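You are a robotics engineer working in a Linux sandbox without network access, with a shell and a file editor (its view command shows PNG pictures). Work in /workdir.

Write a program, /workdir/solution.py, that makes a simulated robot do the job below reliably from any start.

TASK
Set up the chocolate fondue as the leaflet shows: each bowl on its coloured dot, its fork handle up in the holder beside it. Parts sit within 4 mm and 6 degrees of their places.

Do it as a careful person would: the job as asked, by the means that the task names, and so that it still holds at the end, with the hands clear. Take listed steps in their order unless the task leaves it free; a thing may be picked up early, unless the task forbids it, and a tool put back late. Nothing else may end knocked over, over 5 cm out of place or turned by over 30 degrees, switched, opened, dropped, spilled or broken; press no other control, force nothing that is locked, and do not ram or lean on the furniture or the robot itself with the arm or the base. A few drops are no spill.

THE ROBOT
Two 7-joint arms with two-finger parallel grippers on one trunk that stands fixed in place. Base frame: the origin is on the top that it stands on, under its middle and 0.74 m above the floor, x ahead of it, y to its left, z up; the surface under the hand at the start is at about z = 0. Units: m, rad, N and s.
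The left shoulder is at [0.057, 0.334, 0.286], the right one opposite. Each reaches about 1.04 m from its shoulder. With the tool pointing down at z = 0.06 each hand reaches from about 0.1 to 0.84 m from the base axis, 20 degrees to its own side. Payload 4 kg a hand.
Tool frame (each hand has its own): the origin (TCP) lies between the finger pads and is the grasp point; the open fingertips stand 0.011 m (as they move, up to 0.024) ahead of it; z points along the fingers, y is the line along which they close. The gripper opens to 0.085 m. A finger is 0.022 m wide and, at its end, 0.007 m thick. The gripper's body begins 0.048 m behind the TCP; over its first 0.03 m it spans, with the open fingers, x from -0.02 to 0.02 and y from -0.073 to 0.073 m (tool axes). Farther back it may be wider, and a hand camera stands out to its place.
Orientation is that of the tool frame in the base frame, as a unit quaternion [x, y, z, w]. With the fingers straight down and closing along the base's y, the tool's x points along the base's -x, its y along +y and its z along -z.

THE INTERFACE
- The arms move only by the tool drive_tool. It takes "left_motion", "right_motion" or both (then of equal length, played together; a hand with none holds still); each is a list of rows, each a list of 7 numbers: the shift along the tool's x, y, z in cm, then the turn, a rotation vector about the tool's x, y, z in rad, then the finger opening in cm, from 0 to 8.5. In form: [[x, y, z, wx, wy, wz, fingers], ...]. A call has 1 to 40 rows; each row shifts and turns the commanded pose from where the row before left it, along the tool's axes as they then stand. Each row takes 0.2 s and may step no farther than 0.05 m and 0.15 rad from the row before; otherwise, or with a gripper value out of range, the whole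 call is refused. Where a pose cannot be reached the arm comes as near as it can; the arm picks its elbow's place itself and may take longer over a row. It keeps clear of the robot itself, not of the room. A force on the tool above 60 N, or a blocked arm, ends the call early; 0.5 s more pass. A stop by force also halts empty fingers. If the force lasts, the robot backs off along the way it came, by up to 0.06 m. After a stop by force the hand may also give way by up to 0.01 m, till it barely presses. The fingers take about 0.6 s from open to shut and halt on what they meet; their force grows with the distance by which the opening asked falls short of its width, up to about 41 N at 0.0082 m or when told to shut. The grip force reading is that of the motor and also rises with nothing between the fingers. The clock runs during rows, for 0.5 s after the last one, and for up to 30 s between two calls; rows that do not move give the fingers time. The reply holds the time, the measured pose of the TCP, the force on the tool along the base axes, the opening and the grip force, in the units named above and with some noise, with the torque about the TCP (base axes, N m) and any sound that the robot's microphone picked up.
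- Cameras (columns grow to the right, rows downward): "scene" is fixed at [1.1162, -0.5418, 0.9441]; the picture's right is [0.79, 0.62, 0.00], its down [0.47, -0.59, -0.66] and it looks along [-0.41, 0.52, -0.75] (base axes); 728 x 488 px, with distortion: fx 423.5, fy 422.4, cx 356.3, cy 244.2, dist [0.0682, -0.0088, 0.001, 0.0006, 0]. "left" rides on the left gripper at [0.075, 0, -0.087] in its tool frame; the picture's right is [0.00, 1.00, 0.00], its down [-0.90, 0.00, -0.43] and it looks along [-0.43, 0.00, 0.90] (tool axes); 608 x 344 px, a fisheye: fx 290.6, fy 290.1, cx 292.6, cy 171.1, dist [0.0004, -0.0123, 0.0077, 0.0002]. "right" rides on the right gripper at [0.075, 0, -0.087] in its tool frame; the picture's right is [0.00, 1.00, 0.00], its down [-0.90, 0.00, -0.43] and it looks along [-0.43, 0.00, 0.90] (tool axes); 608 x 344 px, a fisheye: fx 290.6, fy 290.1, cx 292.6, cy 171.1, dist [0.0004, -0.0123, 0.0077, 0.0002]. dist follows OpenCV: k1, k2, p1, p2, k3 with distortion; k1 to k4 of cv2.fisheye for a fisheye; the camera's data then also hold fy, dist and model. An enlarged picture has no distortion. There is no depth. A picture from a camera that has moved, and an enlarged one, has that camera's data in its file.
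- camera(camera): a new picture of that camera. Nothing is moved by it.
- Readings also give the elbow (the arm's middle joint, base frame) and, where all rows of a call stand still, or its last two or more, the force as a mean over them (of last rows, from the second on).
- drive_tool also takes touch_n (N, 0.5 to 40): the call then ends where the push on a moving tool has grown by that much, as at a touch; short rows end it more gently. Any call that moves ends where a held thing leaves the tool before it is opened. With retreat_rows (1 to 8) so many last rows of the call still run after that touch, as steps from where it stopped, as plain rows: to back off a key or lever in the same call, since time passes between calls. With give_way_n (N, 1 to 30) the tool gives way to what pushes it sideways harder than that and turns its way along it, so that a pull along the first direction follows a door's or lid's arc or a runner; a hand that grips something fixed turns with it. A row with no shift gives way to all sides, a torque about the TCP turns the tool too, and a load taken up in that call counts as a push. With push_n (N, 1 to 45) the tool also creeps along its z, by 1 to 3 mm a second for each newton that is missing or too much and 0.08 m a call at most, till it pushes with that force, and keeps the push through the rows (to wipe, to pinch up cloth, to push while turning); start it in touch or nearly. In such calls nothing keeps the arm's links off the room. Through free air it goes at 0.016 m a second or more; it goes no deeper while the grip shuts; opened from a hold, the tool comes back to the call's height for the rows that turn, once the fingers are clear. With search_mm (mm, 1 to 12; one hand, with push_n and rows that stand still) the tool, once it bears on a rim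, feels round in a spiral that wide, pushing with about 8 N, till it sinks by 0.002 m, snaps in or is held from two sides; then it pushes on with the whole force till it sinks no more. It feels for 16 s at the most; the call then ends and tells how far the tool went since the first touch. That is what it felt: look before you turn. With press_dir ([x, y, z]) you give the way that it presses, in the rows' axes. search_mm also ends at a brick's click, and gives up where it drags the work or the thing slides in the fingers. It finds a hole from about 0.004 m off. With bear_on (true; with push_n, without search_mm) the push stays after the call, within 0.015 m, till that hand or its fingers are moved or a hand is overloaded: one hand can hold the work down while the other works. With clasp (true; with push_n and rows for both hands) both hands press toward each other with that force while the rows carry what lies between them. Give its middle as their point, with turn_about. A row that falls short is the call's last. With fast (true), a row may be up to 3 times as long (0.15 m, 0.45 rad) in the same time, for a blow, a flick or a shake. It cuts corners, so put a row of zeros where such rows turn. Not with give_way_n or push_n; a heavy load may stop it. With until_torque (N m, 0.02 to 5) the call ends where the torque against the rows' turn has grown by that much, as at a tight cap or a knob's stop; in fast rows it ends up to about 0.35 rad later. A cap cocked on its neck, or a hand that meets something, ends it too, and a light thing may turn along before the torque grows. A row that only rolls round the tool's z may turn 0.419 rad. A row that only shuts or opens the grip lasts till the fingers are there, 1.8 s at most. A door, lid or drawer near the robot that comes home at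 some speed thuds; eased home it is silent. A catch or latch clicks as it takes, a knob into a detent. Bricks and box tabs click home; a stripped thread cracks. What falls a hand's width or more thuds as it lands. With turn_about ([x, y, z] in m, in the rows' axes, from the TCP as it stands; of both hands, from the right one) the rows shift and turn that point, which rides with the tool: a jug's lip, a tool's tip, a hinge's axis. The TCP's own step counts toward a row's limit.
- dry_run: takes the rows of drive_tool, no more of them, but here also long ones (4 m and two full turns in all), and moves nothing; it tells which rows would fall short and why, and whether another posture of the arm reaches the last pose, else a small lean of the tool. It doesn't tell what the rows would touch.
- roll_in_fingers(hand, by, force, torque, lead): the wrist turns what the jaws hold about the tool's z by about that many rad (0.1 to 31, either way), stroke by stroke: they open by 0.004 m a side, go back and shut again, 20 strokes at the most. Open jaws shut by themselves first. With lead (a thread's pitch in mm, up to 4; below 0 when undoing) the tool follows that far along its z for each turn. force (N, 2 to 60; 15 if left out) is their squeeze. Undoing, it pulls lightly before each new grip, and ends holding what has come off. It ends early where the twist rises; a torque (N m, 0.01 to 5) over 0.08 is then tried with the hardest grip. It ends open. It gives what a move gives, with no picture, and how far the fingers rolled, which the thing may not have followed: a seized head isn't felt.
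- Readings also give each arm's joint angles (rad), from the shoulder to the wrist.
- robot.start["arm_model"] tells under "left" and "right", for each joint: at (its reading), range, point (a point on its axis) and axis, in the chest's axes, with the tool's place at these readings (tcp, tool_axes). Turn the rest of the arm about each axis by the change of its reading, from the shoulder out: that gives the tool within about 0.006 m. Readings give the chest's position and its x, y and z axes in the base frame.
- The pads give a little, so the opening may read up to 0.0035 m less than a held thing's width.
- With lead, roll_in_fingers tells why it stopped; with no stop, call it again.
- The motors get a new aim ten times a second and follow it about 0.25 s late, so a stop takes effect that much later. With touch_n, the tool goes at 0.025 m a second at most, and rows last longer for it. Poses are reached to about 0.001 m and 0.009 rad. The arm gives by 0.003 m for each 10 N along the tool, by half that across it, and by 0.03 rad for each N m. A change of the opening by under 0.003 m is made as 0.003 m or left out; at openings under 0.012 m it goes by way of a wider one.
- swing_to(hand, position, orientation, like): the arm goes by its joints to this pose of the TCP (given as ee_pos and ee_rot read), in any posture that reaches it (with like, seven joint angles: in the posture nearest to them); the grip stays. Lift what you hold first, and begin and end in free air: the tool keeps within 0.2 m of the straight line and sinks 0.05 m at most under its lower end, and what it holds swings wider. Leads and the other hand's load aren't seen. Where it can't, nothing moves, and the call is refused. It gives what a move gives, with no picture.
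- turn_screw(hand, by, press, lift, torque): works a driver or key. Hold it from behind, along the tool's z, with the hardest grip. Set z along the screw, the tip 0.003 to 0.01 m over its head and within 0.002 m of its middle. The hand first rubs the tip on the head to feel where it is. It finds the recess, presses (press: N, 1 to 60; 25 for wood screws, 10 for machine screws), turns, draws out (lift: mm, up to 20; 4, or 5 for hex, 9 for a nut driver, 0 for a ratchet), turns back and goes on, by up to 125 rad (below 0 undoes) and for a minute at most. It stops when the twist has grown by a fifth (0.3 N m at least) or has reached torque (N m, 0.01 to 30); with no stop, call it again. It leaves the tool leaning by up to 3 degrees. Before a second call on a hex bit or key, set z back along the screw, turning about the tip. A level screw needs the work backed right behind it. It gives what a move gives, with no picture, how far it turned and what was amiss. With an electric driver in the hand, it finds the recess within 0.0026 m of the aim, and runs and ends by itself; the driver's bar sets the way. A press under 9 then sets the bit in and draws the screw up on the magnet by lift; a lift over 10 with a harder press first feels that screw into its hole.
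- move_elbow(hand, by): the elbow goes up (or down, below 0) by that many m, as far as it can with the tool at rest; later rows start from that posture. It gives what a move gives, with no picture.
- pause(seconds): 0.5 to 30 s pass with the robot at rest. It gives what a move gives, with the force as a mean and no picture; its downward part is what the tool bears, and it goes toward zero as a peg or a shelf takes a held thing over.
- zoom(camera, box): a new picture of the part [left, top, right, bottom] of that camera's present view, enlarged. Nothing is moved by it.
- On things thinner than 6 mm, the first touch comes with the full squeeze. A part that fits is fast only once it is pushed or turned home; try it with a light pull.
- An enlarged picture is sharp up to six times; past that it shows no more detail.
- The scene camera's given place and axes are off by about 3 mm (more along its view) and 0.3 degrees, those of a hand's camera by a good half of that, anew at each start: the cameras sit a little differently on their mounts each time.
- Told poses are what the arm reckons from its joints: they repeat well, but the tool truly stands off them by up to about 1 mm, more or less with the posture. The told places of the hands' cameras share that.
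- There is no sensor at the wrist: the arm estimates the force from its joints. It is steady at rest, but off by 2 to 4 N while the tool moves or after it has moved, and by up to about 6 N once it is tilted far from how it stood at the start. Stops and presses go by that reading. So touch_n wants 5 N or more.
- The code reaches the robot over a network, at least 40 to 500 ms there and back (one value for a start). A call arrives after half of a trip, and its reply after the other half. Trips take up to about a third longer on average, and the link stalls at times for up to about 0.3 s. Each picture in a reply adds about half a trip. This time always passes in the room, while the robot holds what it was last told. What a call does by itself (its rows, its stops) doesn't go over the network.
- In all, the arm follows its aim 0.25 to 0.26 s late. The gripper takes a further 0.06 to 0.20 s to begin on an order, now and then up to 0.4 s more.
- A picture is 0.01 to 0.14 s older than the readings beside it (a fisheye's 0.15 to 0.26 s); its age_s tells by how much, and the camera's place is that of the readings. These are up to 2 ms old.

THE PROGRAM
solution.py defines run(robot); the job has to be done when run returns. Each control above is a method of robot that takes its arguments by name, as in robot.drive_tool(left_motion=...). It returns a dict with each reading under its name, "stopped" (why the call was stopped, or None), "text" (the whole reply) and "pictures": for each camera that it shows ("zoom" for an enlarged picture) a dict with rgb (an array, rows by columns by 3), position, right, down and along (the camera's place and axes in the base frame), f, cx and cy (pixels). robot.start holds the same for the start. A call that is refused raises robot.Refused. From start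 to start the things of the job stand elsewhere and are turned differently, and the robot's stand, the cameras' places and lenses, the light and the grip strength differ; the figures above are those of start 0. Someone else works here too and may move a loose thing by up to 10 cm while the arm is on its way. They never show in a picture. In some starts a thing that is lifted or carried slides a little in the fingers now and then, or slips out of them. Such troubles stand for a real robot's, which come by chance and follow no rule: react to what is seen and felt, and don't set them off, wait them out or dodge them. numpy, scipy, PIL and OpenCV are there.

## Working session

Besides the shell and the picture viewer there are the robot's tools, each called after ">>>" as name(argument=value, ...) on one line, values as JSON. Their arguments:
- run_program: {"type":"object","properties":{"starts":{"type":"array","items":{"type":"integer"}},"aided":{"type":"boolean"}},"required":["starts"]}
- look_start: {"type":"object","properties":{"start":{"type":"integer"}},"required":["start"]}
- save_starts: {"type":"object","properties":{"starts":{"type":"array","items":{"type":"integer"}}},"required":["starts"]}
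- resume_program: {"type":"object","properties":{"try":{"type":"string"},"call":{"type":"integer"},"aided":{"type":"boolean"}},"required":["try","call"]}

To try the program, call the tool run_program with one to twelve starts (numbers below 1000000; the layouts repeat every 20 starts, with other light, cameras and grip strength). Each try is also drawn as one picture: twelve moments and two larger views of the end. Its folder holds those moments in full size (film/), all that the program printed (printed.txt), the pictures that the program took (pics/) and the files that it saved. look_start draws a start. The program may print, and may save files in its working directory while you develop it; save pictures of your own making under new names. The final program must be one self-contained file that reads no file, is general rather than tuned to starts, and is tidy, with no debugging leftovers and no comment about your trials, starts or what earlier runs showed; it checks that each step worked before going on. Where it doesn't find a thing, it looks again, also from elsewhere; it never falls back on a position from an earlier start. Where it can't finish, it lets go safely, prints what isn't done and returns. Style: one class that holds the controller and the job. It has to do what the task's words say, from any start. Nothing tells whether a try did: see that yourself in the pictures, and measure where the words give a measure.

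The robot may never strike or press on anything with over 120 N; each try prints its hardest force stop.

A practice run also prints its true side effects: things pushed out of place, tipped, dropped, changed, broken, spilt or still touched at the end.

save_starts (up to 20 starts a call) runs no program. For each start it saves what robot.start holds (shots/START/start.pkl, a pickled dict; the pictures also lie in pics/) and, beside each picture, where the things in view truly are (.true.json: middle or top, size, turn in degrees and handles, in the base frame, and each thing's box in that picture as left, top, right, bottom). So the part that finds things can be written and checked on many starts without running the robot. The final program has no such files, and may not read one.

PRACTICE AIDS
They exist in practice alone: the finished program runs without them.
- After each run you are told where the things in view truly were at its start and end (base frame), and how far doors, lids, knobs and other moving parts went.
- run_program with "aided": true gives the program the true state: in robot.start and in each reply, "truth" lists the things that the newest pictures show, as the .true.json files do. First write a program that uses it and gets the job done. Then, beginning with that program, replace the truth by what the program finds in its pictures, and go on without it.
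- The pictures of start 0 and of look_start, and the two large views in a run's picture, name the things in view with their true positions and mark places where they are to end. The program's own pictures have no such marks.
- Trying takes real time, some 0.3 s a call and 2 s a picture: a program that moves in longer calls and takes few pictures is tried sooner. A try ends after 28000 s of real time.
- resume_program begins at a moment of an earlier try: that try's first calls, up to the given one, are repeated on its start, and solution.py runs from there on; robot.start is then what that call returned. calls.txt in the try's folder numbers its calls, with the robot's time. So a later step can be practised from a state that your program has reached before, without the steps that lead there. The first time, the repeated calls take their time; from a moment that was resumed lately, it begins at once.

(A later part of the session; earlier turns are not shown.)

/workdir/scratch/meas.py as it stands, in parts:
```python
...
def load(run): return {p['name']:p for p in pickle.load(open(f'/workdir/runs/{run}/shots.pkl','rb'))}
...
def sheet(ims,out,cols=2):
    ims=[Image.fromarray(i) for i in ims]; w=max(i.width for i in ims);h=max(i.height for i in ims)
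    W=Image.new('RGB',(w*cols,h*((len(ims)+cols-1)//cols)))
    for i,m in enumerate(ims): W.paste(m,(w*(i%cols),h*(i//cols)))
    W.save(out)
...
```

```bash
cd /workdir; cat scratch/meas.py scratch/base.py; cat solution.py; python3 -c "
import pickle
s=pickle.load(open('shots/0/start.pkl','rb'))
print(s.keys()); print(s['arm_model']['left']); print({k:(v if k!='rgb' else v.shape) for k,v in s['pictures']['left'].items()})
"; cat shots/0/pics/000_scene.true.json | head -c 5000; nproc
```

```text
import sys; sys.path.insert(0,'/workdir/scratch')
from base import *
from scipy.optimize import least_squares
from scipy.ndimage import map_coordinates, gaussian_filter
def load(run): return {p['name']:p for p in pickle.load(open(f'/workdir/runs/{run}/shots.pkl','rb'))}
def ray(p,uv):
    uv=np.asarray(uv,float); d=((uv[...,0:1]-p['cx'])/p['f'])*p['right']+((uv[...,1:2]-p['cy'])/p['f'])*p['down']+p['along']; return d
def onz(p,uv,z):
    d=ray(p,uv); return p['position']+d*((z-p['position'][2])/d[...,2:3])
def tri(obs):
    A=np.zeros((3,3));b=np.zeros(3)
    for p,uv in obs:
        d=ray(p,uv);d/=np.linalg.norm(d);M=np.eye(3)-np.outer(d,d);A+=M;b+=M@p['position']
    return np.linalg.solve(A,b)
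def fix(p,c):
    q=dict(p); A=np.stack([p['right'],p['down'],p['along']],1); q['position']=p['position']+A@c[:3]; A=A@Rot.from_rotvec(c[3:]).as_matrix()
    q['right'],q['down'],q['along']=A.T; return q
def sheet(ims,out,cols=2):
    ims=[Image.fromarray(i) for i in ims]; w=max(i.width for i in ims);h=max(i.height for i in ims)
    W=Image.new('RGB',(w*cols,h*((len(ims)+cols-1)//cols)))
    for i,m in enumerate(ims): W.paste(m,(w*(i%cols),h*(i//cols)))
    W.save(out)
def circ(c,r,n=48):
    t=np.arange(n)*2*np.pi/n; return np.asarray(c)+r*np.stack([np.cos(t),np.sin(t),0*t],1)
def edges(p,X,w):
    u=project(p,X); t=np.roll(u,-1,0)-np.roll(u,1,0); t/=np.linalg.norm(t,axis=1,keepdims=True); n=np.stack([t[:,1],-t[:,0]],1)
    if 'sm' not in p: p['sm']=gaussian_filter(np.log(p['rgb']+12.),(0.7,0.7,0))
    s=np.arange(-w-.25,w+.26,.25); P=u[:,None]+s[None,:,None]*n[:,None]
    v=np.stack([map_coordinates(p['sm'][...,k],[P[...,1],P[...,0]],order=1,mode='nearest') for k in range(3)],-1)
    v=np.exp(v); g=np.linalg.norm(v[:,4:]-v[:,:-4],axis=2); s=s[2:-2]; k=g.argmax(1); ok=(k>0)&(k<g.shape[1]-1)&(g.max(1)>4)&(u.min(1)>4)&(u.max(1)<603)
    k=np.clip(k,1,g.shape[1]-2); i=np.arange(len(k)); a,b,c=g[i,k-1],g[i,k],g[i,k+1]; d=s[k]+.25*.5*(a-c)/np.minimum(a-2*b+c,-1e-6)
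    return u+d[:,None]*n,n,ok
def ortho(p,o,ex,ey,n,s):
    g=(np.arange(n)-(n-1)/2)*s; X=np.array(o)+g[None,:,None]*np.array(ex)+g[:,None,None]*np.array(ey); u=project(p,X).astype('f4')
    return cv2.remap(p['rgb'],u[...,0],u[...,1],cv2.INTER_CUBIC)
def grid(im,s,step=.005):
    im=im.copy(); n=im.shape[0]; m=(n-1)/2
    for k in range(-30,31):
        x=int(round(m+k*step/s))
        if 0<=x<n:
            col=(255,0,0) if k==0 else (0,255,255) if k%5==0 else (0,120,255)
            im[::4,x]=col; im[x,::4]=col
    return im
import numpy as np, cv2, pickle
from PIL import Image
from scipy.spatial.transform import Rotation as Rot, Slerp
DOWN=np.array([[-1.,0,0],[0,1,0],[0,0,-1]])
def rz(a): return Rot.from_rotvec([0,0,a]).as_matrix()
def ry(a): return Rot.from_rotvec([0,a,0]).as_matrix()
def rx(a): return Rot.from_rotvec([a,0,0]).as_matrix()
def project(p,X):
    X=np.asarray(X,float); d=X-p['position']
    x=d@p['right']; y=d@p['down']; z=d@p['along']
    m=p.get('model'); k=p.get('dist')
    if m=='fisheye':
        r=np.hypot(x,y)+1e-12; t=np.arctan2(r,z); t2=t*t
        s=t*(1+t2*(k[0]+t2*(k[1]+t2*(k[2]+t2*k[3]))))/r; u=x*s; v=y*s
    else:
        u=x/z; v=y/z
        if m=='radial':
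            r2=u*u+v*v; s=1+r2*(k[0]+r2*(k[1]+r2*k[4]))
            u,v=u*s+2*k[2]*u*v+k[3]*(r2+2*u*u), v*s+k[2]*(r2+2*v*v)+2*k[3]*u*v
    return np.stack([p['cx']+p['f']*u,p['cy']+p.get('fy',p['f'])*v],-1)
class B:
    def __init__(s,robot):
        s.r=robot; s.st=dict(robot.start); s.g={'left':8.5,'right':8.5}; s.shots=[]
    def upd(s,r):
        s.st.update({k:v for k,v in r.items() if k not in('pictures',)}); return r
    def pose(s,h): return np.array(s.st[h+'_ee_pos']),Rot.from_quat(s.st[h+'_ee_rot']).as_matrix()
    def rows(s,h,p,R,step=0.04,turn=0.14):
        p0,R0=s.pose(h); w=Rot.from_matrix(R0.T@R).as_rotvec()
        n=max(1,int(np.ceil(max(np.linalg.norm(p-p0)/step,np.linalg.norm(w)/turn))))
        out=[]
        for i in range(n):
            Ri=R0@Rot.from_rotvec(w*i/n).as_matrix()
            out.append([*(Ri.T@(p-p0)/n*100),*(w/n),s.g[h]])
        return [[float(x) for x in r] for r in out]
    def move(s,h,p,R=None,step=0.04,**kw):
        if R is None: R=s.pose(h)[1]
        rows=s.rows(h,np.array(p,float),R,step)
        for i in range(0,len(rows),40):
            r=s.upd(s.r.drive_tool(**{h+'_motion':rows[i:i+40]},**kw))
            if r['stopped']: print('STOP',r['stopped']); break
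        q,Q=s.pose(h)
        print(h,'t',r['time_s'],'err',np.round((q-p)*1000,1),np.round(Rot.from_matrix(Q@R.T).as_rotvec(),4),'F',r[h+'_contact_force'],'w',r[h+'_grip_width'],r[h+'_joint angles'])
        return r
    def grip(s,h,w):
        s.g[h]=w; r=s.upd(s.r.drive_tool(**{h+'_motion':[[0,0,0,0,0,0,w]]})); print('grip',w,r[h+'_grip_width'],r[h+'_grasp_force'],r[h+'_contact_force']); return r
    def cam(s,h):
        p,R=s.pose(h); c=dict(s.r.start['pictures'][h]); a=np.radians(25.55)
        c.update(position=p+R@[0.075,0,-0.087],right=R[:,1],down=R@[-np.cos(a),0,-np.sin(a)],along=R@[-np.sin(a),0,np.cos(a)]); return c
    def shot(s,h,name,X=None,half=None):
        if X is None: r=s.r.camera(camera=h); p=r['pictures'][h]
        else:
            c=s.r.start['pictures']['scene'] if h=='scene' else s.cam(h)
            u,v=project(c,X); H,W=c['rgb'].shape[:2]
            w=c['f']*half/np.linalg.norm(np.array(X)-c['position']); hh=w*H/W
            r=s.r.zoom(camera=h,box=[int(max(0,u-w)),int(max(0,v-hh)),int(min(W,u+w)),int(min(H,v+hh))]); p=r['pictures']['zoom']
        p=dict(p); p['name']=name; p['cam']=h; p['truth']=r.get('truth')
        if h!='scene': p['tool']=s.pose(h); p['q']=s.st[h+'_joint angles']
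        s.shots.append(p); Image.fromarray(p['rgb']).save(name+'.png'); pickle.dump(s.shots,open('shots.pkl','wb')); return p
    def lookat(s,h,X,dist,yaw=0.,pitch=0.):
        R=rz(yaw)@ry(pitch)@DOWN; a=np.radians(25.55)
        along=R@[-np.sin(a),0,np.cos(a)]
        return s.move(h,np.array(X)-along*dist-R@[0.075,0,-0.087],R)
import numpy as np, cv2, pickle
from PIL import Image
from scipy.spatial.transform import Rotation as Rot, Slerp
DOWN=np.array([[-1.,0,0],[0,1,0],[0,0,-1]])
def rz(a): return Rot.from_rotvec([0,0,a]).as_matrix()
def ry(a): return Rot.from_rotvec([0,a,0]).as_matrix()
def rx(a): return Rot.from_rotvec([a,0,0]).as_matrix()
def project(p,X):
    X=np.asarray(X,float); d=X-p['position']
    x=d@p['right']; y=d@p['down']; z=d@p['along']
    m=p.get('model'); k=p.get('dist')
    if m=='fisheye':
        r=np.hypot(x,y)+1e-12; t=np.arctan2(r,z); t2=t*t
        s=t*(1+t2*(k[0]+t2*(k[1]+t2*(k[2]+t2*k[3]))))/r; u=x*s; v=y*s
    else:
        u=x/z; v=y/z
        if m=='radial':
            r2=u*u+v*v; s=1+r2*(k[0]+r2*(k[1]+r2*k[4]))
            u,v=u*s+2*k[2]*u*v+k[3]*(r2+2*u*u), v*s+k[2]*(r2+2*v*v)+2*k[3]*u*v
    return np.stack([p['cx']+p['f']*u,p['cy']+p.get('fy',p['f'])*v],-1)
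class B:
    def __init__(s,robot):
        s.r=robot; s.st=dict(robot.start); s.g={'left':8.5,'right':8.5}; s.shots=[]
    def upd(s,r):
        s.st.update({k:v for k,v in r.items() if k not in('pictures',)}); return r
    def pose(s,h): return np.array(s.st[h+'_ee_pos']),Rot.from_quat(s.st[h+'_ee_rot']).as_matrix()
    def rows(s,h,p,R,step=0.04,turn=0.14):
        p0,R0=s.pose(h); w=Rot.from_matrix(R0.T@R).as_rotvec()
        n=max(1,int(np.ceil(max(np.linalg.norm(p-p0)/step,np.linalg.norm(w)/turn))))
        out=[]
        for i in range(n):
            Ri=R0@Rot.from_rotvec(w*i/n).as_matrix()
            out.append([*(Ri.T@(p-p0)/n*100),*(w/n),s.g[h]])
        return [[float(x) for x in r] for r in out]
    def move(s,h,p,R=None,step=0.04,**kw):
        if R is None: R=s.pose(h)[1]
        rows=s.rows(h,np.array(p,float),R,step)
        for i in range(0,len(rows),40):
            r=s.upd(s.r.drive_tool(**{h+'_motion':rows[i:i+40]},**kw))
            if r['stopped']: print('STOP',r['stopped']); break
        q,Q=s.pose(h)
        print(h,'t',r['time_s'],'err',np.round((q-p)*1000,1),np.round(Rot.from_matrix(Q@R.T).as_rotvec(),4),'F',r[h+'_contact_force'],'w',r[h+'_grip_width'],r[h+'_joint angles'])
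        return r
    def grip(s,h,w):
        s.g[h]=w; r=s.upd(s.r.drive_tool(**{h+'_motion':[[0,0,0,0,0,0,w]]})); print('grip',w,r[h+'_grip_width'],r[h+'_grasp_force'],r[h+'_contact_force']); return r
    def cam(s,h):
        p,R=s.pose(h); c=dict(s.r.start['pictures'][h]); a=np.radians(25.55)
        c.update(position=p+R@[0.075,0,-0.087],right=R[:,1],down=R@[-np.cos(a),0,-np.sin(a)],along=R@[-np.sin(a),0,np.cos(a)]); return c
    def shot(s,h,name,X=None,half=None):
        if X is None: r=s.r.camera(camera=h); p=r['pictures'][h]
        else:
            c=s.r.start['pictures']['scene'] if h=='scene' else s.cam(h)
            u,v=project(c,X); H,W=c['rgb'].shape[:2]
            w=c['f']*half/np.linalg.norm(np.array(X)-c['position']); hh=w*H/W
            r=s.r.zoom(camera=h,box=[int(max(0,u-w)),int(max(0,v-hh)),int(min(W,u+w)),int(min(H,v+hh))]); p=r['pictures']['zoom']
        p=dict(p); p['name']=name; p['cam']=h; p['truth']=r.get('truth')
        if h!='scene': p['tool']=s.pose(h); p['q']=s.st[h+'_joint angles']
        s.shots.append(p); Image.fromarray(p['rgb']).save(name+'.png'); pickle.dump(s.shots,open('shots.pkl','wb')); return p
    def lookat(s,h,X,dist,yaw=0.,pitch=0.):
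        R=rz(yaw)@ry(pitch)@DOWN; a=np.radians(25.55)
        along=R@[-np.sin(a),0,np.cos(a)]
        return s.move(h,np.array(X)-along*dist-R@[0.075,0,-0.087],R)
import time
def run(robot):
    b=B(robot); h='left'
    def tr(names):
        r=robot.camera(camera='scene')
        for t in r['truth']:
            if any(n in t['name'] for n in names): print('   TRUE',t['name'],t['centre'],t['yaw'],t['tilt'],t['foot_top_z'])
    def swing(h,p,R,like=None):
        kw={} if like is None else dict(like=like)
        t=b.st['time_s']; r=b.upd(robot.swing_to(hand=h,position=list(map(float,p)),orientation=Rot.from_matrix(R).as_quat().tolist(),**kw)); print('swing',round(r['time_s']-t,1),r[h+'_ee_pos'],r[h+'_joint angles'],like)
    def zb(h,name,box):
        r=robot.zoom(camera=h,box=box); p=dict(r['pictures']['zoom']); p.update(name=name,cam=h,tool=b.pose(h),left=b.pose('left'),right_=b.pose('right'),w=b.st[h+'_grip_width'],truth=r.get('truth')); b.shots.append(p); Image.fromarray(p['rgb']).save(name+'.png'); pickle.dump(b.shots,open('shots.pkl','wb'))
    b.move('left',[0.55,0.35,0.22],DOWN)
    R=rz(np.pi/2)@ry(-1.12)@DOWN
    b.move('right',[0.55,-0.3,0.3],DOWN); swing('right',[0.55,-0.25,0.2],rz(np.pi/2)@ry(-.8)@DOWN,[-0.562, 0.641, -0.257, 1.604, -1.042, 1.258, -0.983])
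    C=np.array([.5500,-.007,0]); Y=rz(np.radians(4.43)); W=lambda x,y,z:C+Y@[x,y,z]
    ya=np.radians(-8); a=np.radians(6); e=np.array([np.cos(ya),np.sin(ya),0])
    for k,(c,H,az) in enumerate([([.641,.225,.023],(-.076,-.07),-90),([.645,.255,.023],(.076,.07),-60)]):
        G=rz(ya)@ry(a)@rz(np.pi)@DOWN
        g=np.array(c)+e*(.0855-.02); p=g-G[:,2]*.015
        b.g[h]=2.6; swing(h,p+[-.1,0,.2],G,[0,.9,0,.8,0,1.6,0.]); b.move(h,p+[0,0,.06],G); zb(h,f'pre{k}',[121,0,465,344]); b.move(h,p,G,step=.01); b.grip(h,0); b.move(h,p+[0,0,.04],G); b.move(h,p+[-.1,0.05,.25],G); tr(['fork']); zb(h,f'in{k}',[121,0,465,344])
        P=rz(np.radians(az))@ry(-np.pi/2)@rz(np.pi)@ry(0)@(rz(ya).T@G) if False else None
        # rotation taking the prong direction to straight down and the tool to the azimuth
        A=np.stack([-e,np.cross([0,0,-1.],-e),[0,0,-1.]],1); t=np.array([np.cos(np.radians(az)),np.sin(np.radians(az)),0]); Bm=np.stack([[0,0,-1.],np.cross(t,[0,0,-1.]),t],1)
        Q=Bm@A.T; P=Q@G; tip=np.array(c)-e*.0855; rel=Q@(p-tip)
        T=W(*H,0)
        print(robot.dry_run(left_motion=b.rows(h,T+[0,0.1,.16]+rel,P))['text'])
        b.move(h,T+[0,0.1,.16]+rel,P); tr(['fork']); b.move(h,T+[0,0,.16]+rel,P); b.move(h,T+[0,0,.072]+rel,P); tr(['fork']); zb(h,f'ab{k}',[121,0,465,344]); b.shot('right',f'rab{k}',T+[0,0,.12],.1); b.shot('scene',f'sab{k}',T+[0,0,.1],.15)
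        b.move(h,T+[0,0,.012]+rel,P,step=.005,touch_n=6); tr(['fork']); b.grip(h,3); b.move(h,b.pose(h)[0]-P[:,2]*.06,P); b.move(h,b.pose(h)[0]+[0,0,.12],P); tr(['fork']); b.shot('right',f'rend{k}',T+[0,0,.1],.1)
dict_keys(['stopped', 'text', 'time_s', 'left_ee_pos', 'left_ee_rot', 'left_contact_force', 'left_torque', 'left_grip_width', 'left_grasp_force', 'left_joint angles', 'left_elbow', 'right_ee_pos', 'right_ee_rot', 'right_contact_force', 'right_torque', 'right_grip_width', 'right_grasp_force', 'right_joint angles', 'right_elbow', 'chest position', 'chest axes', 'pictures', 'arm_model'])
{'at': [-0.58957, 0.40963, 0.28013, 1.39836, -0.11397, 1.34914, -2.26788], 'range': [[-3.05433, 3.05433], [-2.19911, 2.19911], [-3.05433, 3.05433], [0.03491, 2.53073], [-3.05433, 3.05433], [-2.04204, 2.04204], [-3.05433, 3.05433]], 'point': [[0.06, 0.33, -0.1283], [0.057, 0.3345, 0.0], [0.1231, 0.3864, 0.193], [0.1975, 0.4288, 0.3853], [0.333, 0.5803, 0.3388], [0.3995, 0.6594, 0.3155], [0.3998, 0.6592, 0.148]], 'axis': [[0.0, 0.0, -1.0], [-0.556, 0.8312, 0.0], [0.331, 0.2215, 0.9173], [-0.7451, 0.6578, 0.1101], [0.6272, 0.7472, -0.2198], [-0.7661, 0.6427, -0.0008], [0.0007, -0.0004, -1.0]], 'slides': [False, False, False, False, False, False, False], 'tcp': [0.3999, 0.6591, 0.006], 'tool_axes': [[-1.0, 0.0011, -0.0007], [0.0011, 1.0, -0.0004], [0.0007, -0.0004, -1.0]]}
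{'position': array([0.3249, 0.6597, 0.378 ]), 'right': array([2.e-04, 1.e+00, 7.e-04]), 'down': array([ 9.021e-01, -4.000e-04,  4.317e-01]), 'along': array([ 4.317e-01,  5.000e-04, -9.021e-01]), 'f': 290.6, 'cx': 292.6, 'cy': 171.1, 'fy': 290.1, 'dist': array([ 0.0004, -0.0123,  0.0077,  0.0002]), 'model': 'fisheye', 'age_s': 0.208, 'rgb': (344, 608, 3)}
{"time_s": 0.0, "things": [{"name": "fondue board", "centre": [0.55, -0.007, 0.032], "size": [0.3, 0.19, 0.063], "yaw": 94.0, "tilt": 0, "foot_top_z": [0.0, 0.063], "box": [251, 213, 369, 312]}, {"name": "black leg", "centre": [0.75, -0.308, 0.049], "size": [0.012, 0.012, 0.087], "yaw": 92.0, "tilt": 0, "foot_top_z": [0.005, 0.092], "box": [283, 362, 292, 380]}, {"name": "black leg", "centre": [0.749, -0.261, 0.049], "size": [0.012, 0.012, 0.087], "yaw": 92.0, "tilt": 0, "foot_top_z": [0.005, 0.092], "box": [297, 346, 305, 364]}, {"name": "black leg", "centre": [0.747, -0.214, 0.049], "size": [0.012, 0.012, 0.087], "yaw": 92.0, "tilt": 0, "foot_top_z": [0.005, 0.092], "box": [312, 330, 318, 349]}, {"name": "pink tealight", "centre": [0.614, -0.4, 0.013], "size": [0.038, 0.038, 0.016], "yaw": 92.0, "tilt": 0, "foot_top_z": [0.005, 0.021], "box": [208, 365, 227, 385]}, {"name": "pot ring", "centre": [0.635, -0.272, 0.01], "size": [0.112, 0.112, 0.009], "yaw": 92.0, "tilt": 0, "foot_top_z": [0.005, 0.014], "box": [247, 323, 294, 368]}, {"name": "fondue pot", "centre": [0.721, -0.397, 0.036], "size": [0.094, 0.093, 0.061], "yaw": 92.0, "tilt": 0, "foot_top_z": [0.005, 0.066], "box": [223, 371, 272, 423]}, {"name": "red dip bowl", "centre": [0.742, 0.414, 0.023], "size": [0.056, 0.056, 0.035], "yaw": 81.0, "tilt": 0, "foot_top_z": [0.005, 0.04], "box": [438, 193, 457, 212]}, {"name": "red fondue fork", "centre": [0.65, 0.285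, 0.023], "size": [0.012, 0.012, 0.171], "yaw": 82.0, "tilt": 90, "foot_top_z": [0.015, 0.03], "box": [379, 199, 422, 229]}, {"name": "green dip bowl", "centre": [0.689, 0.358, 0.023], "size": [0.056, 0.056, 0.035], "yaw": 81.0, "tilt": 0, "foot_top_z": [0.005, 0.04], "box": [415, 196, 433, 214]}, {"name": "green fondue fork", "centre": [0.641, 0.225, 0.023], "size": [0.012, 0.012, 0.171], "yaw": 82.0, "tilt": 90, "foot_top_z": [0.015, 0.03], "box": [367, 208, 409, 239]}, {"name": "yellow dip bowl", "centre": [0.65, 0.429, 0.023], "size": [0.056, 0.056, 0.035], "yaw": 81.0, "tilt": 0, "foot_top_z": [0.005, 0.04], "box": [417, 179, 434, 197]}, {"name": "yellow fondue fork", "centre": [0.655, 0.314, 0.023], "size": [0.012, 0.012, 0.171], "yaw": 82.0, "tilt": 90, "foot_top_z": [0.015, 0.03], "box": [386, 194, 429, 224]}, {"name": "blue dip bowl", "centre": [0.597, 0.372, 0.023], "size": [0.056, 0.056, 0.035], "yaw": 81.0, "tilt": 0, "foot_top_z": [0.005, 0.04], "box": [394, 182, 411, 200]}, {"name": "blue fondue fork", "centre": [0.645, 0.255, 0.023], "size": [0.012, 0.012, 0.171], "yaw": 82.0, "tilt": 90, "foot_top_z": [0.015, 0.03], "box": [373, 203, 416, 234]}, {"name": "fondue set leaflet", "centre": [0.297, -0.069, 0.133], "size": [0.42, 0.193, 0.265], "yaw": 93.0, "tilt": 0, "foot_top_z": [0.0, 0.265], "box": [127, 115, 306, 294]}]}2
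```

View /workdir/start0/pics/000_scene.png

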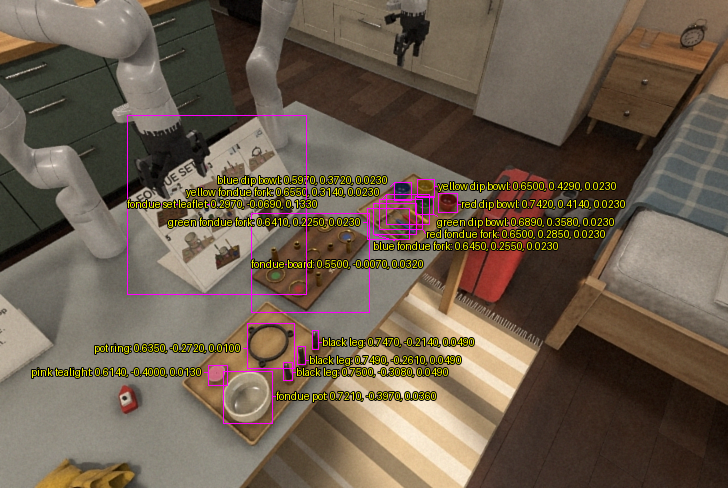

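```bash
cd /workdir; python3 - <<'E'
import json,glob,pickle,numpy as np
for n in range(20):
    try: T=json.load(open(f'shots/{n}/pics/000_scene.true.json'))['things']
    except: continue
    s=pickle.load(open(f'shots/{n}/start.pkl','rb'))
    d={}
    for t in T: d.setdefault(t['name'],[]).append(t)
    def g(k,i=0):
        if k not in d: return '-'
        t=d[k][i]; return '%d,%d/%d'%(t['centre'][0]*1000,t['centre'][1]*1000,t['yaw']-90)
    print(n,'B',g('fondue board'),'Lf',g('fondue set leaflet'),'T',g('pink tealight'),'R',g('pot ring'),'P',g('fondue pot'),'leg',g('black leg'),'fk',g('red fondue fork'),'L',np.round(s['left_ee_pos'],2),'R',np.round(s['right_ee_pos'],2), 'sh',np.round(s['arm_model']['left']['point'][1],3))
E
ls runs/003_start0 runs/004_start0 runs/005_start0 runs/006_start0
```

```text
0 B 550,-7/4 Lf 297,-69/3 T 614,-400/2 R 635,-272/2 P 721,-397/2 leg 750,-308/2 fk 650,285/-8 L [0.4  0.66 0.29] R [ 0.41 -0.21  0.35] sh [0.057 0.334 0.   ]
1 B 480,-10/0 Lf 204,-58/0 T 536,-400/-40 R 533,-261/-258 P 625,-397/2 leg 655,-308/2 fk 559,292/-2 L [0.41 0.21 0.3 ] R [ 0.43 -0.16  0.32] sh [0.057 0.334 0.   ]
2 B 505,36/-2 Lf 261,28/-6 T 523,-345/-3 R 556,-219/-3 P 630,-351/-3 leg 668,-265/-3 fk 580,313/3 L [0.42 0.19 0.35] R [ 0.42 -0.19  0.34] sh [0.06  0.335 0.   ]
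4 B 500,45/-5 Lf 254,-52/-3 T 558,-364/4 R 549,-222/-63 P 664,-358/4 leg 692,-268/4 fk 616,321/6 L [0.42 0.18 0.29] R [ 0.43 -0.16  0.33] sh [0.059 0.335 0.   ]
5 B 469,-3/-4 Lf - T 488,-383/-203 R 497,-256/-204 P 579,-397/-3 leg 617,-311/-3 fk 556,295/-2 L [0.43 0.16 0.32] R [ 0.49 -0.24  0.32] sh [0.06  0.335 0.   ]
6 B 456,-3/-4 Lf - T 467,-407/31 R 455,-289/11 P 559,-398/11 leg 574,-305/11 fk 552,279/6 L [0.42 0.18 0.27] R [ 0.49 -0.23  0.28] sh [0.06  0.335 0.   ]
7 B 529,39/2 Lf - T 506,-359/-95 R 525,-257/13 P 631,-364/13 leg 644,-271/13 fk 566,335/-9 L [0.47 0.28 0.25] R [ 0.45 -0.11  0.3 ] sh [0.057 0.334 0.   ]
9 B 578,-1/2 Lf 300,-98/-2 T 621,-410/-186 R 618,-272/5 P 709,-393/5 leg 735,-302/5 fk 595,285/-3 L [0.41 0.21 0.33] R [ 0.5  -0.22  0.28] sh [0.06  0.335 0.   ]
10 B 471,-12/-1 Lf - T 434,-381/-260 R 476,-272/3 P 565,-395/3 leg 592,-305/3 fk 540,286/17 L [0.42 0.18 0.34] R [ 0.5  -0.22  0.25] sh [0.06  0.335 0.   ]
11 B 566,-6/-1 Lf 295,-11/11 T 582,-396/-2 R 613,-270/-2 P 676,-406/-86 leg 725,-315/-2 fk 642,287/-4 L [0.4  0.66 0.29] R [ 0.44 -0.14  0.31] sh [0.056 0.333 0.   ]
12 B 480,-10/0 Lf - T 475,-356/-131 R 526,-260/-1 P 604,-390/-1 leg 639,-302/-1 fk 497,288/-1 L [0.49 0.25 0.31] R [ 0.44 -0.13  0.35] sh [0.057 0.335 0.   ]
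13 B 580,-10/0 Lf 304,-85/1 T 555,-353/-79 R 606,-259/0 P 709,-393/-233 leg 720,-300/0 fk 573,274/-9 L [0.43 0.16 0.27] R [ 0.48 -0.25  0.34] sh [0.06  0.335 0.   ]
14 B 400,33/0 Lf - T 418,-359/-39 R 464,-223/-3 P 538,-356/-3 leg 575,-270/-3 fk 493,322/-7 L [0.45 0.3  0.27] R [ 0.51 -0.2   0.24] sh [0.056 0.334 0.   ]
15 B 580,-10/0 Lf 295,-60/9 T 601,-412/-222 R 616,-289/13 P 723,-396/13 leg 735,-303/13 fk 591,294/-4 L [0.44 0.15 0.32] R [ 0.44 -0.13  0.33] sh [0.06  0.335 0.   ]
16 B 480,-14/1 Lf - T 454,-400/1 R 477,-272/1 P 561,-398/1 leg 592,-310/1 fk 548,296/-6 L [0.41 0.21 0.3 ] R [ 0.49 -0.23  0.31] sh [0.059 0.335 0.   ]
17 B 508,40/-1 Lf 264,-22/9 T 540,-328/-86 R 565,-217/-1 P 643,-359/-46 leg 678,-259/-1 fk 567,330/-1 L [0.45 0.3  0.34] R [ 0.44 -0.14  0.3 ] sh [0.056 0.334 0.   ]
18 B 580,-10/0 Lf 322,83/10 T 520,-371/-268 R 558,-254/-158 P 633,-408/-4 leg 672,-322/-4 fk 634,293/12 L [0.47 0.26 0.32] R [ 0.43 -0.16  0.28] sh [0.057 0.335 0.   ]
19 B 579,-9/-188 Lf 341,-85/-2 T 595,-394/50 R 599,-295/9 P 699,-408/9 leg 717,-316/9 fk 590,296/-9 L [0.43 0.17 0.33] R [ 0.48 -0.25  0.26] sh [0.06  0.335 0.   ]
runs/003_start0:
b0.png
b1.png
b2.png
b3.png
b4.png
bowl0.png
bz0.png
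bz1.png
bz2.png
bz3.png
bz4.png
calls.txt
film
film.png
fork0.png
fork1.png
fork2.png
full0.png
legs0.png
legs1.png
pics
pot0.png
pot1.png
printed.txt
ring0.png
shots.pkl
solution.py
tea0.png

runs/004_start0:
calls.txt
end.png
film
film.png
g0.png
g1.png
g2.png
g3.png
leg_above0.png
leg_above1.png
leg_above2.png
leg_pre0.png
leg_pre1.png
leg_pre2.png
pics
pot_above.png
pot_in.png
pot_scene.png
printed.txt
ring_above.png
ring_in.png
ring_in2.png
shots.pkl
solution.py
tea_above.png
tea_in.png

runs/005_start0:
calls.txt
film
film.png
g0.png
g1.png
g2.png
pics
printed.txt
shots.pkl
solution.py

runs/006_start0:
ab0.png
ab1.png
calls.txt
film
film.png
in0.png
in1.png
pics
pre0.png
pre1.png
printed.txt
rab0.png
rab1.png
rend0.png
rend1.png
sab0.png
sab1.png
shots.pkl
solution.py
```

View /workdir/scratch/a.png

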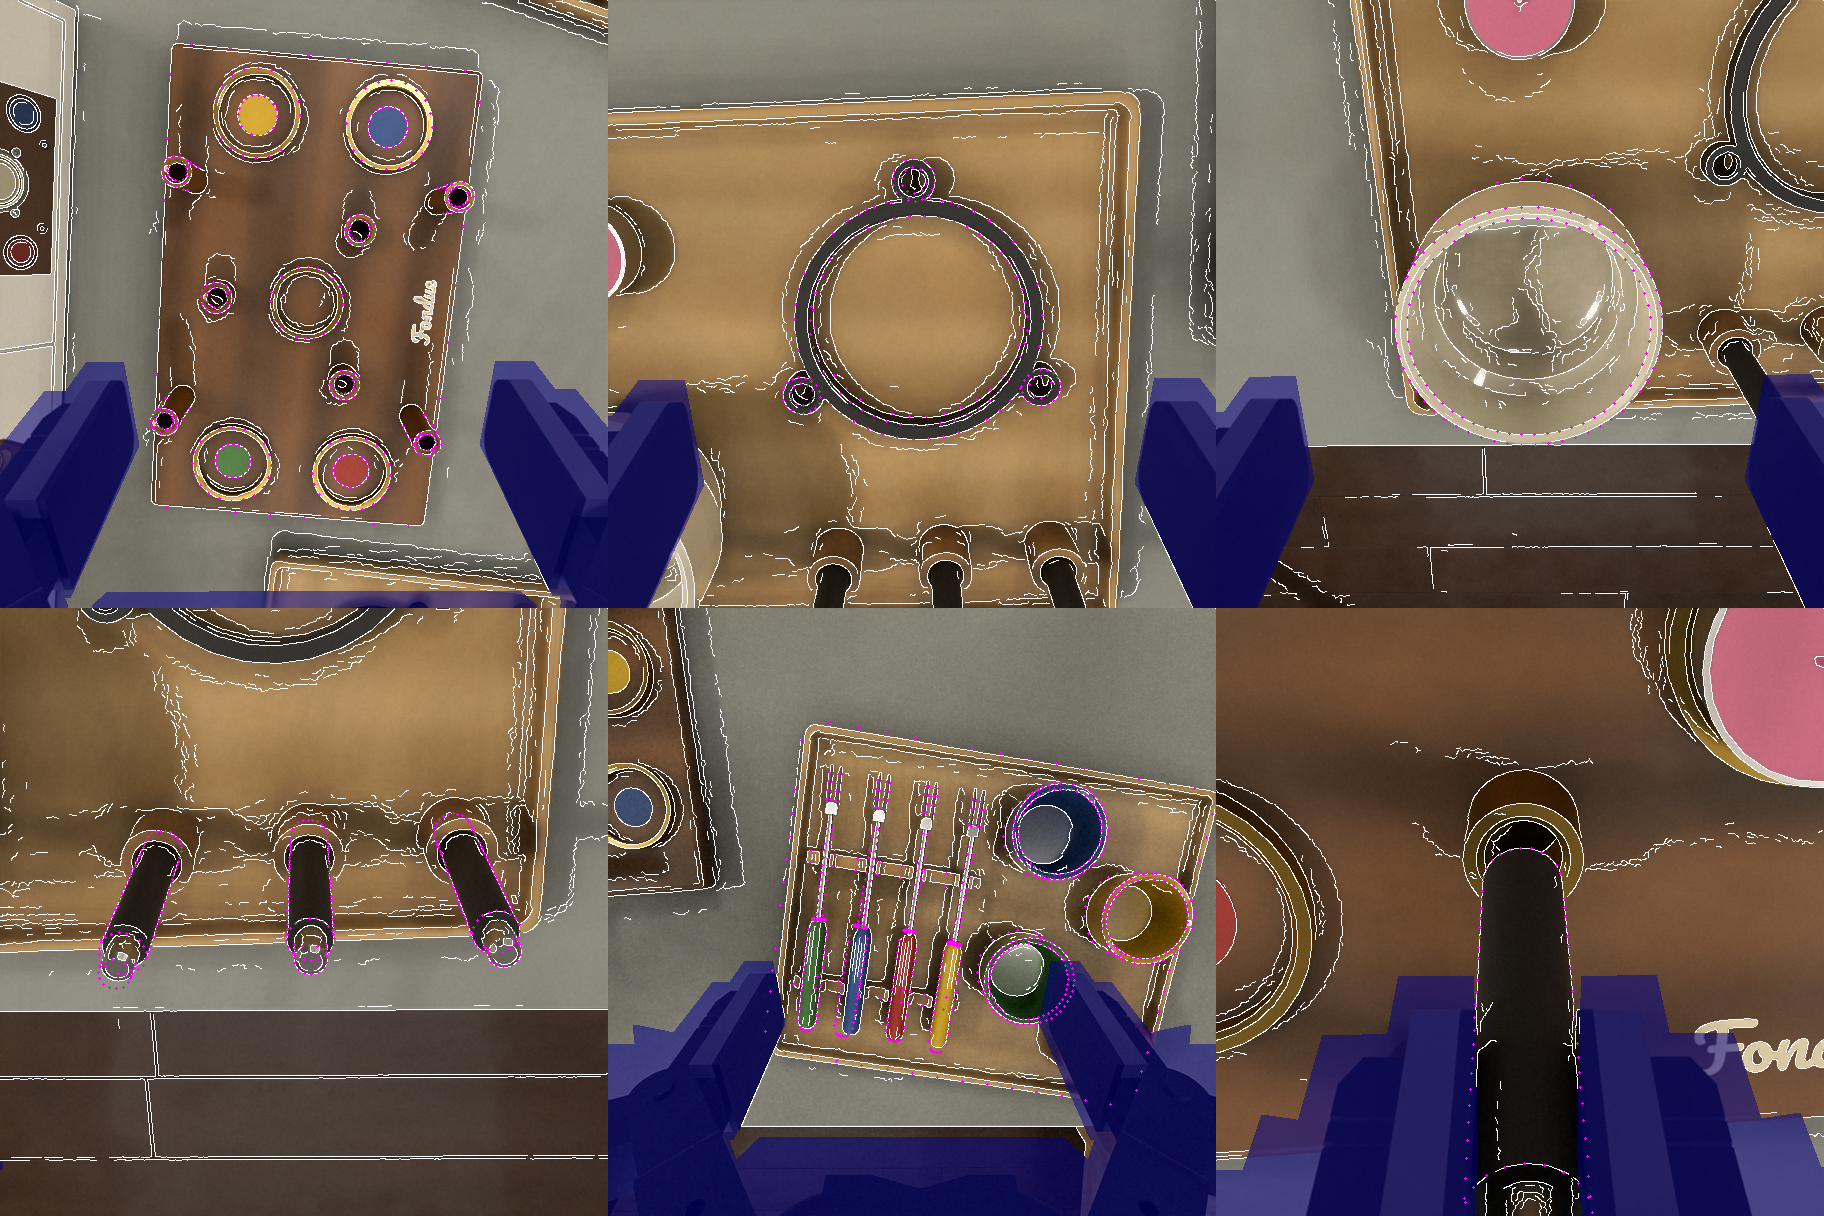

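```bash
cd /workdir; cat > scratch/t2.py <<'E'
exec(open('/workdir/scratch/vt.py').read())
from PIL import Image
S=load('003_start0'); S5=load('005_start0'); S6=load('006_start0')
ims=[S5['g1']['rgb'],S['fork1']['rgb'],S6['pre1']['rgb'],load('004_start0')['ring_above']['rgb']]
sheet(ims,'scratch/a.png',2)
E
python3 scratch/t2.py
```

```text
(no output)
```

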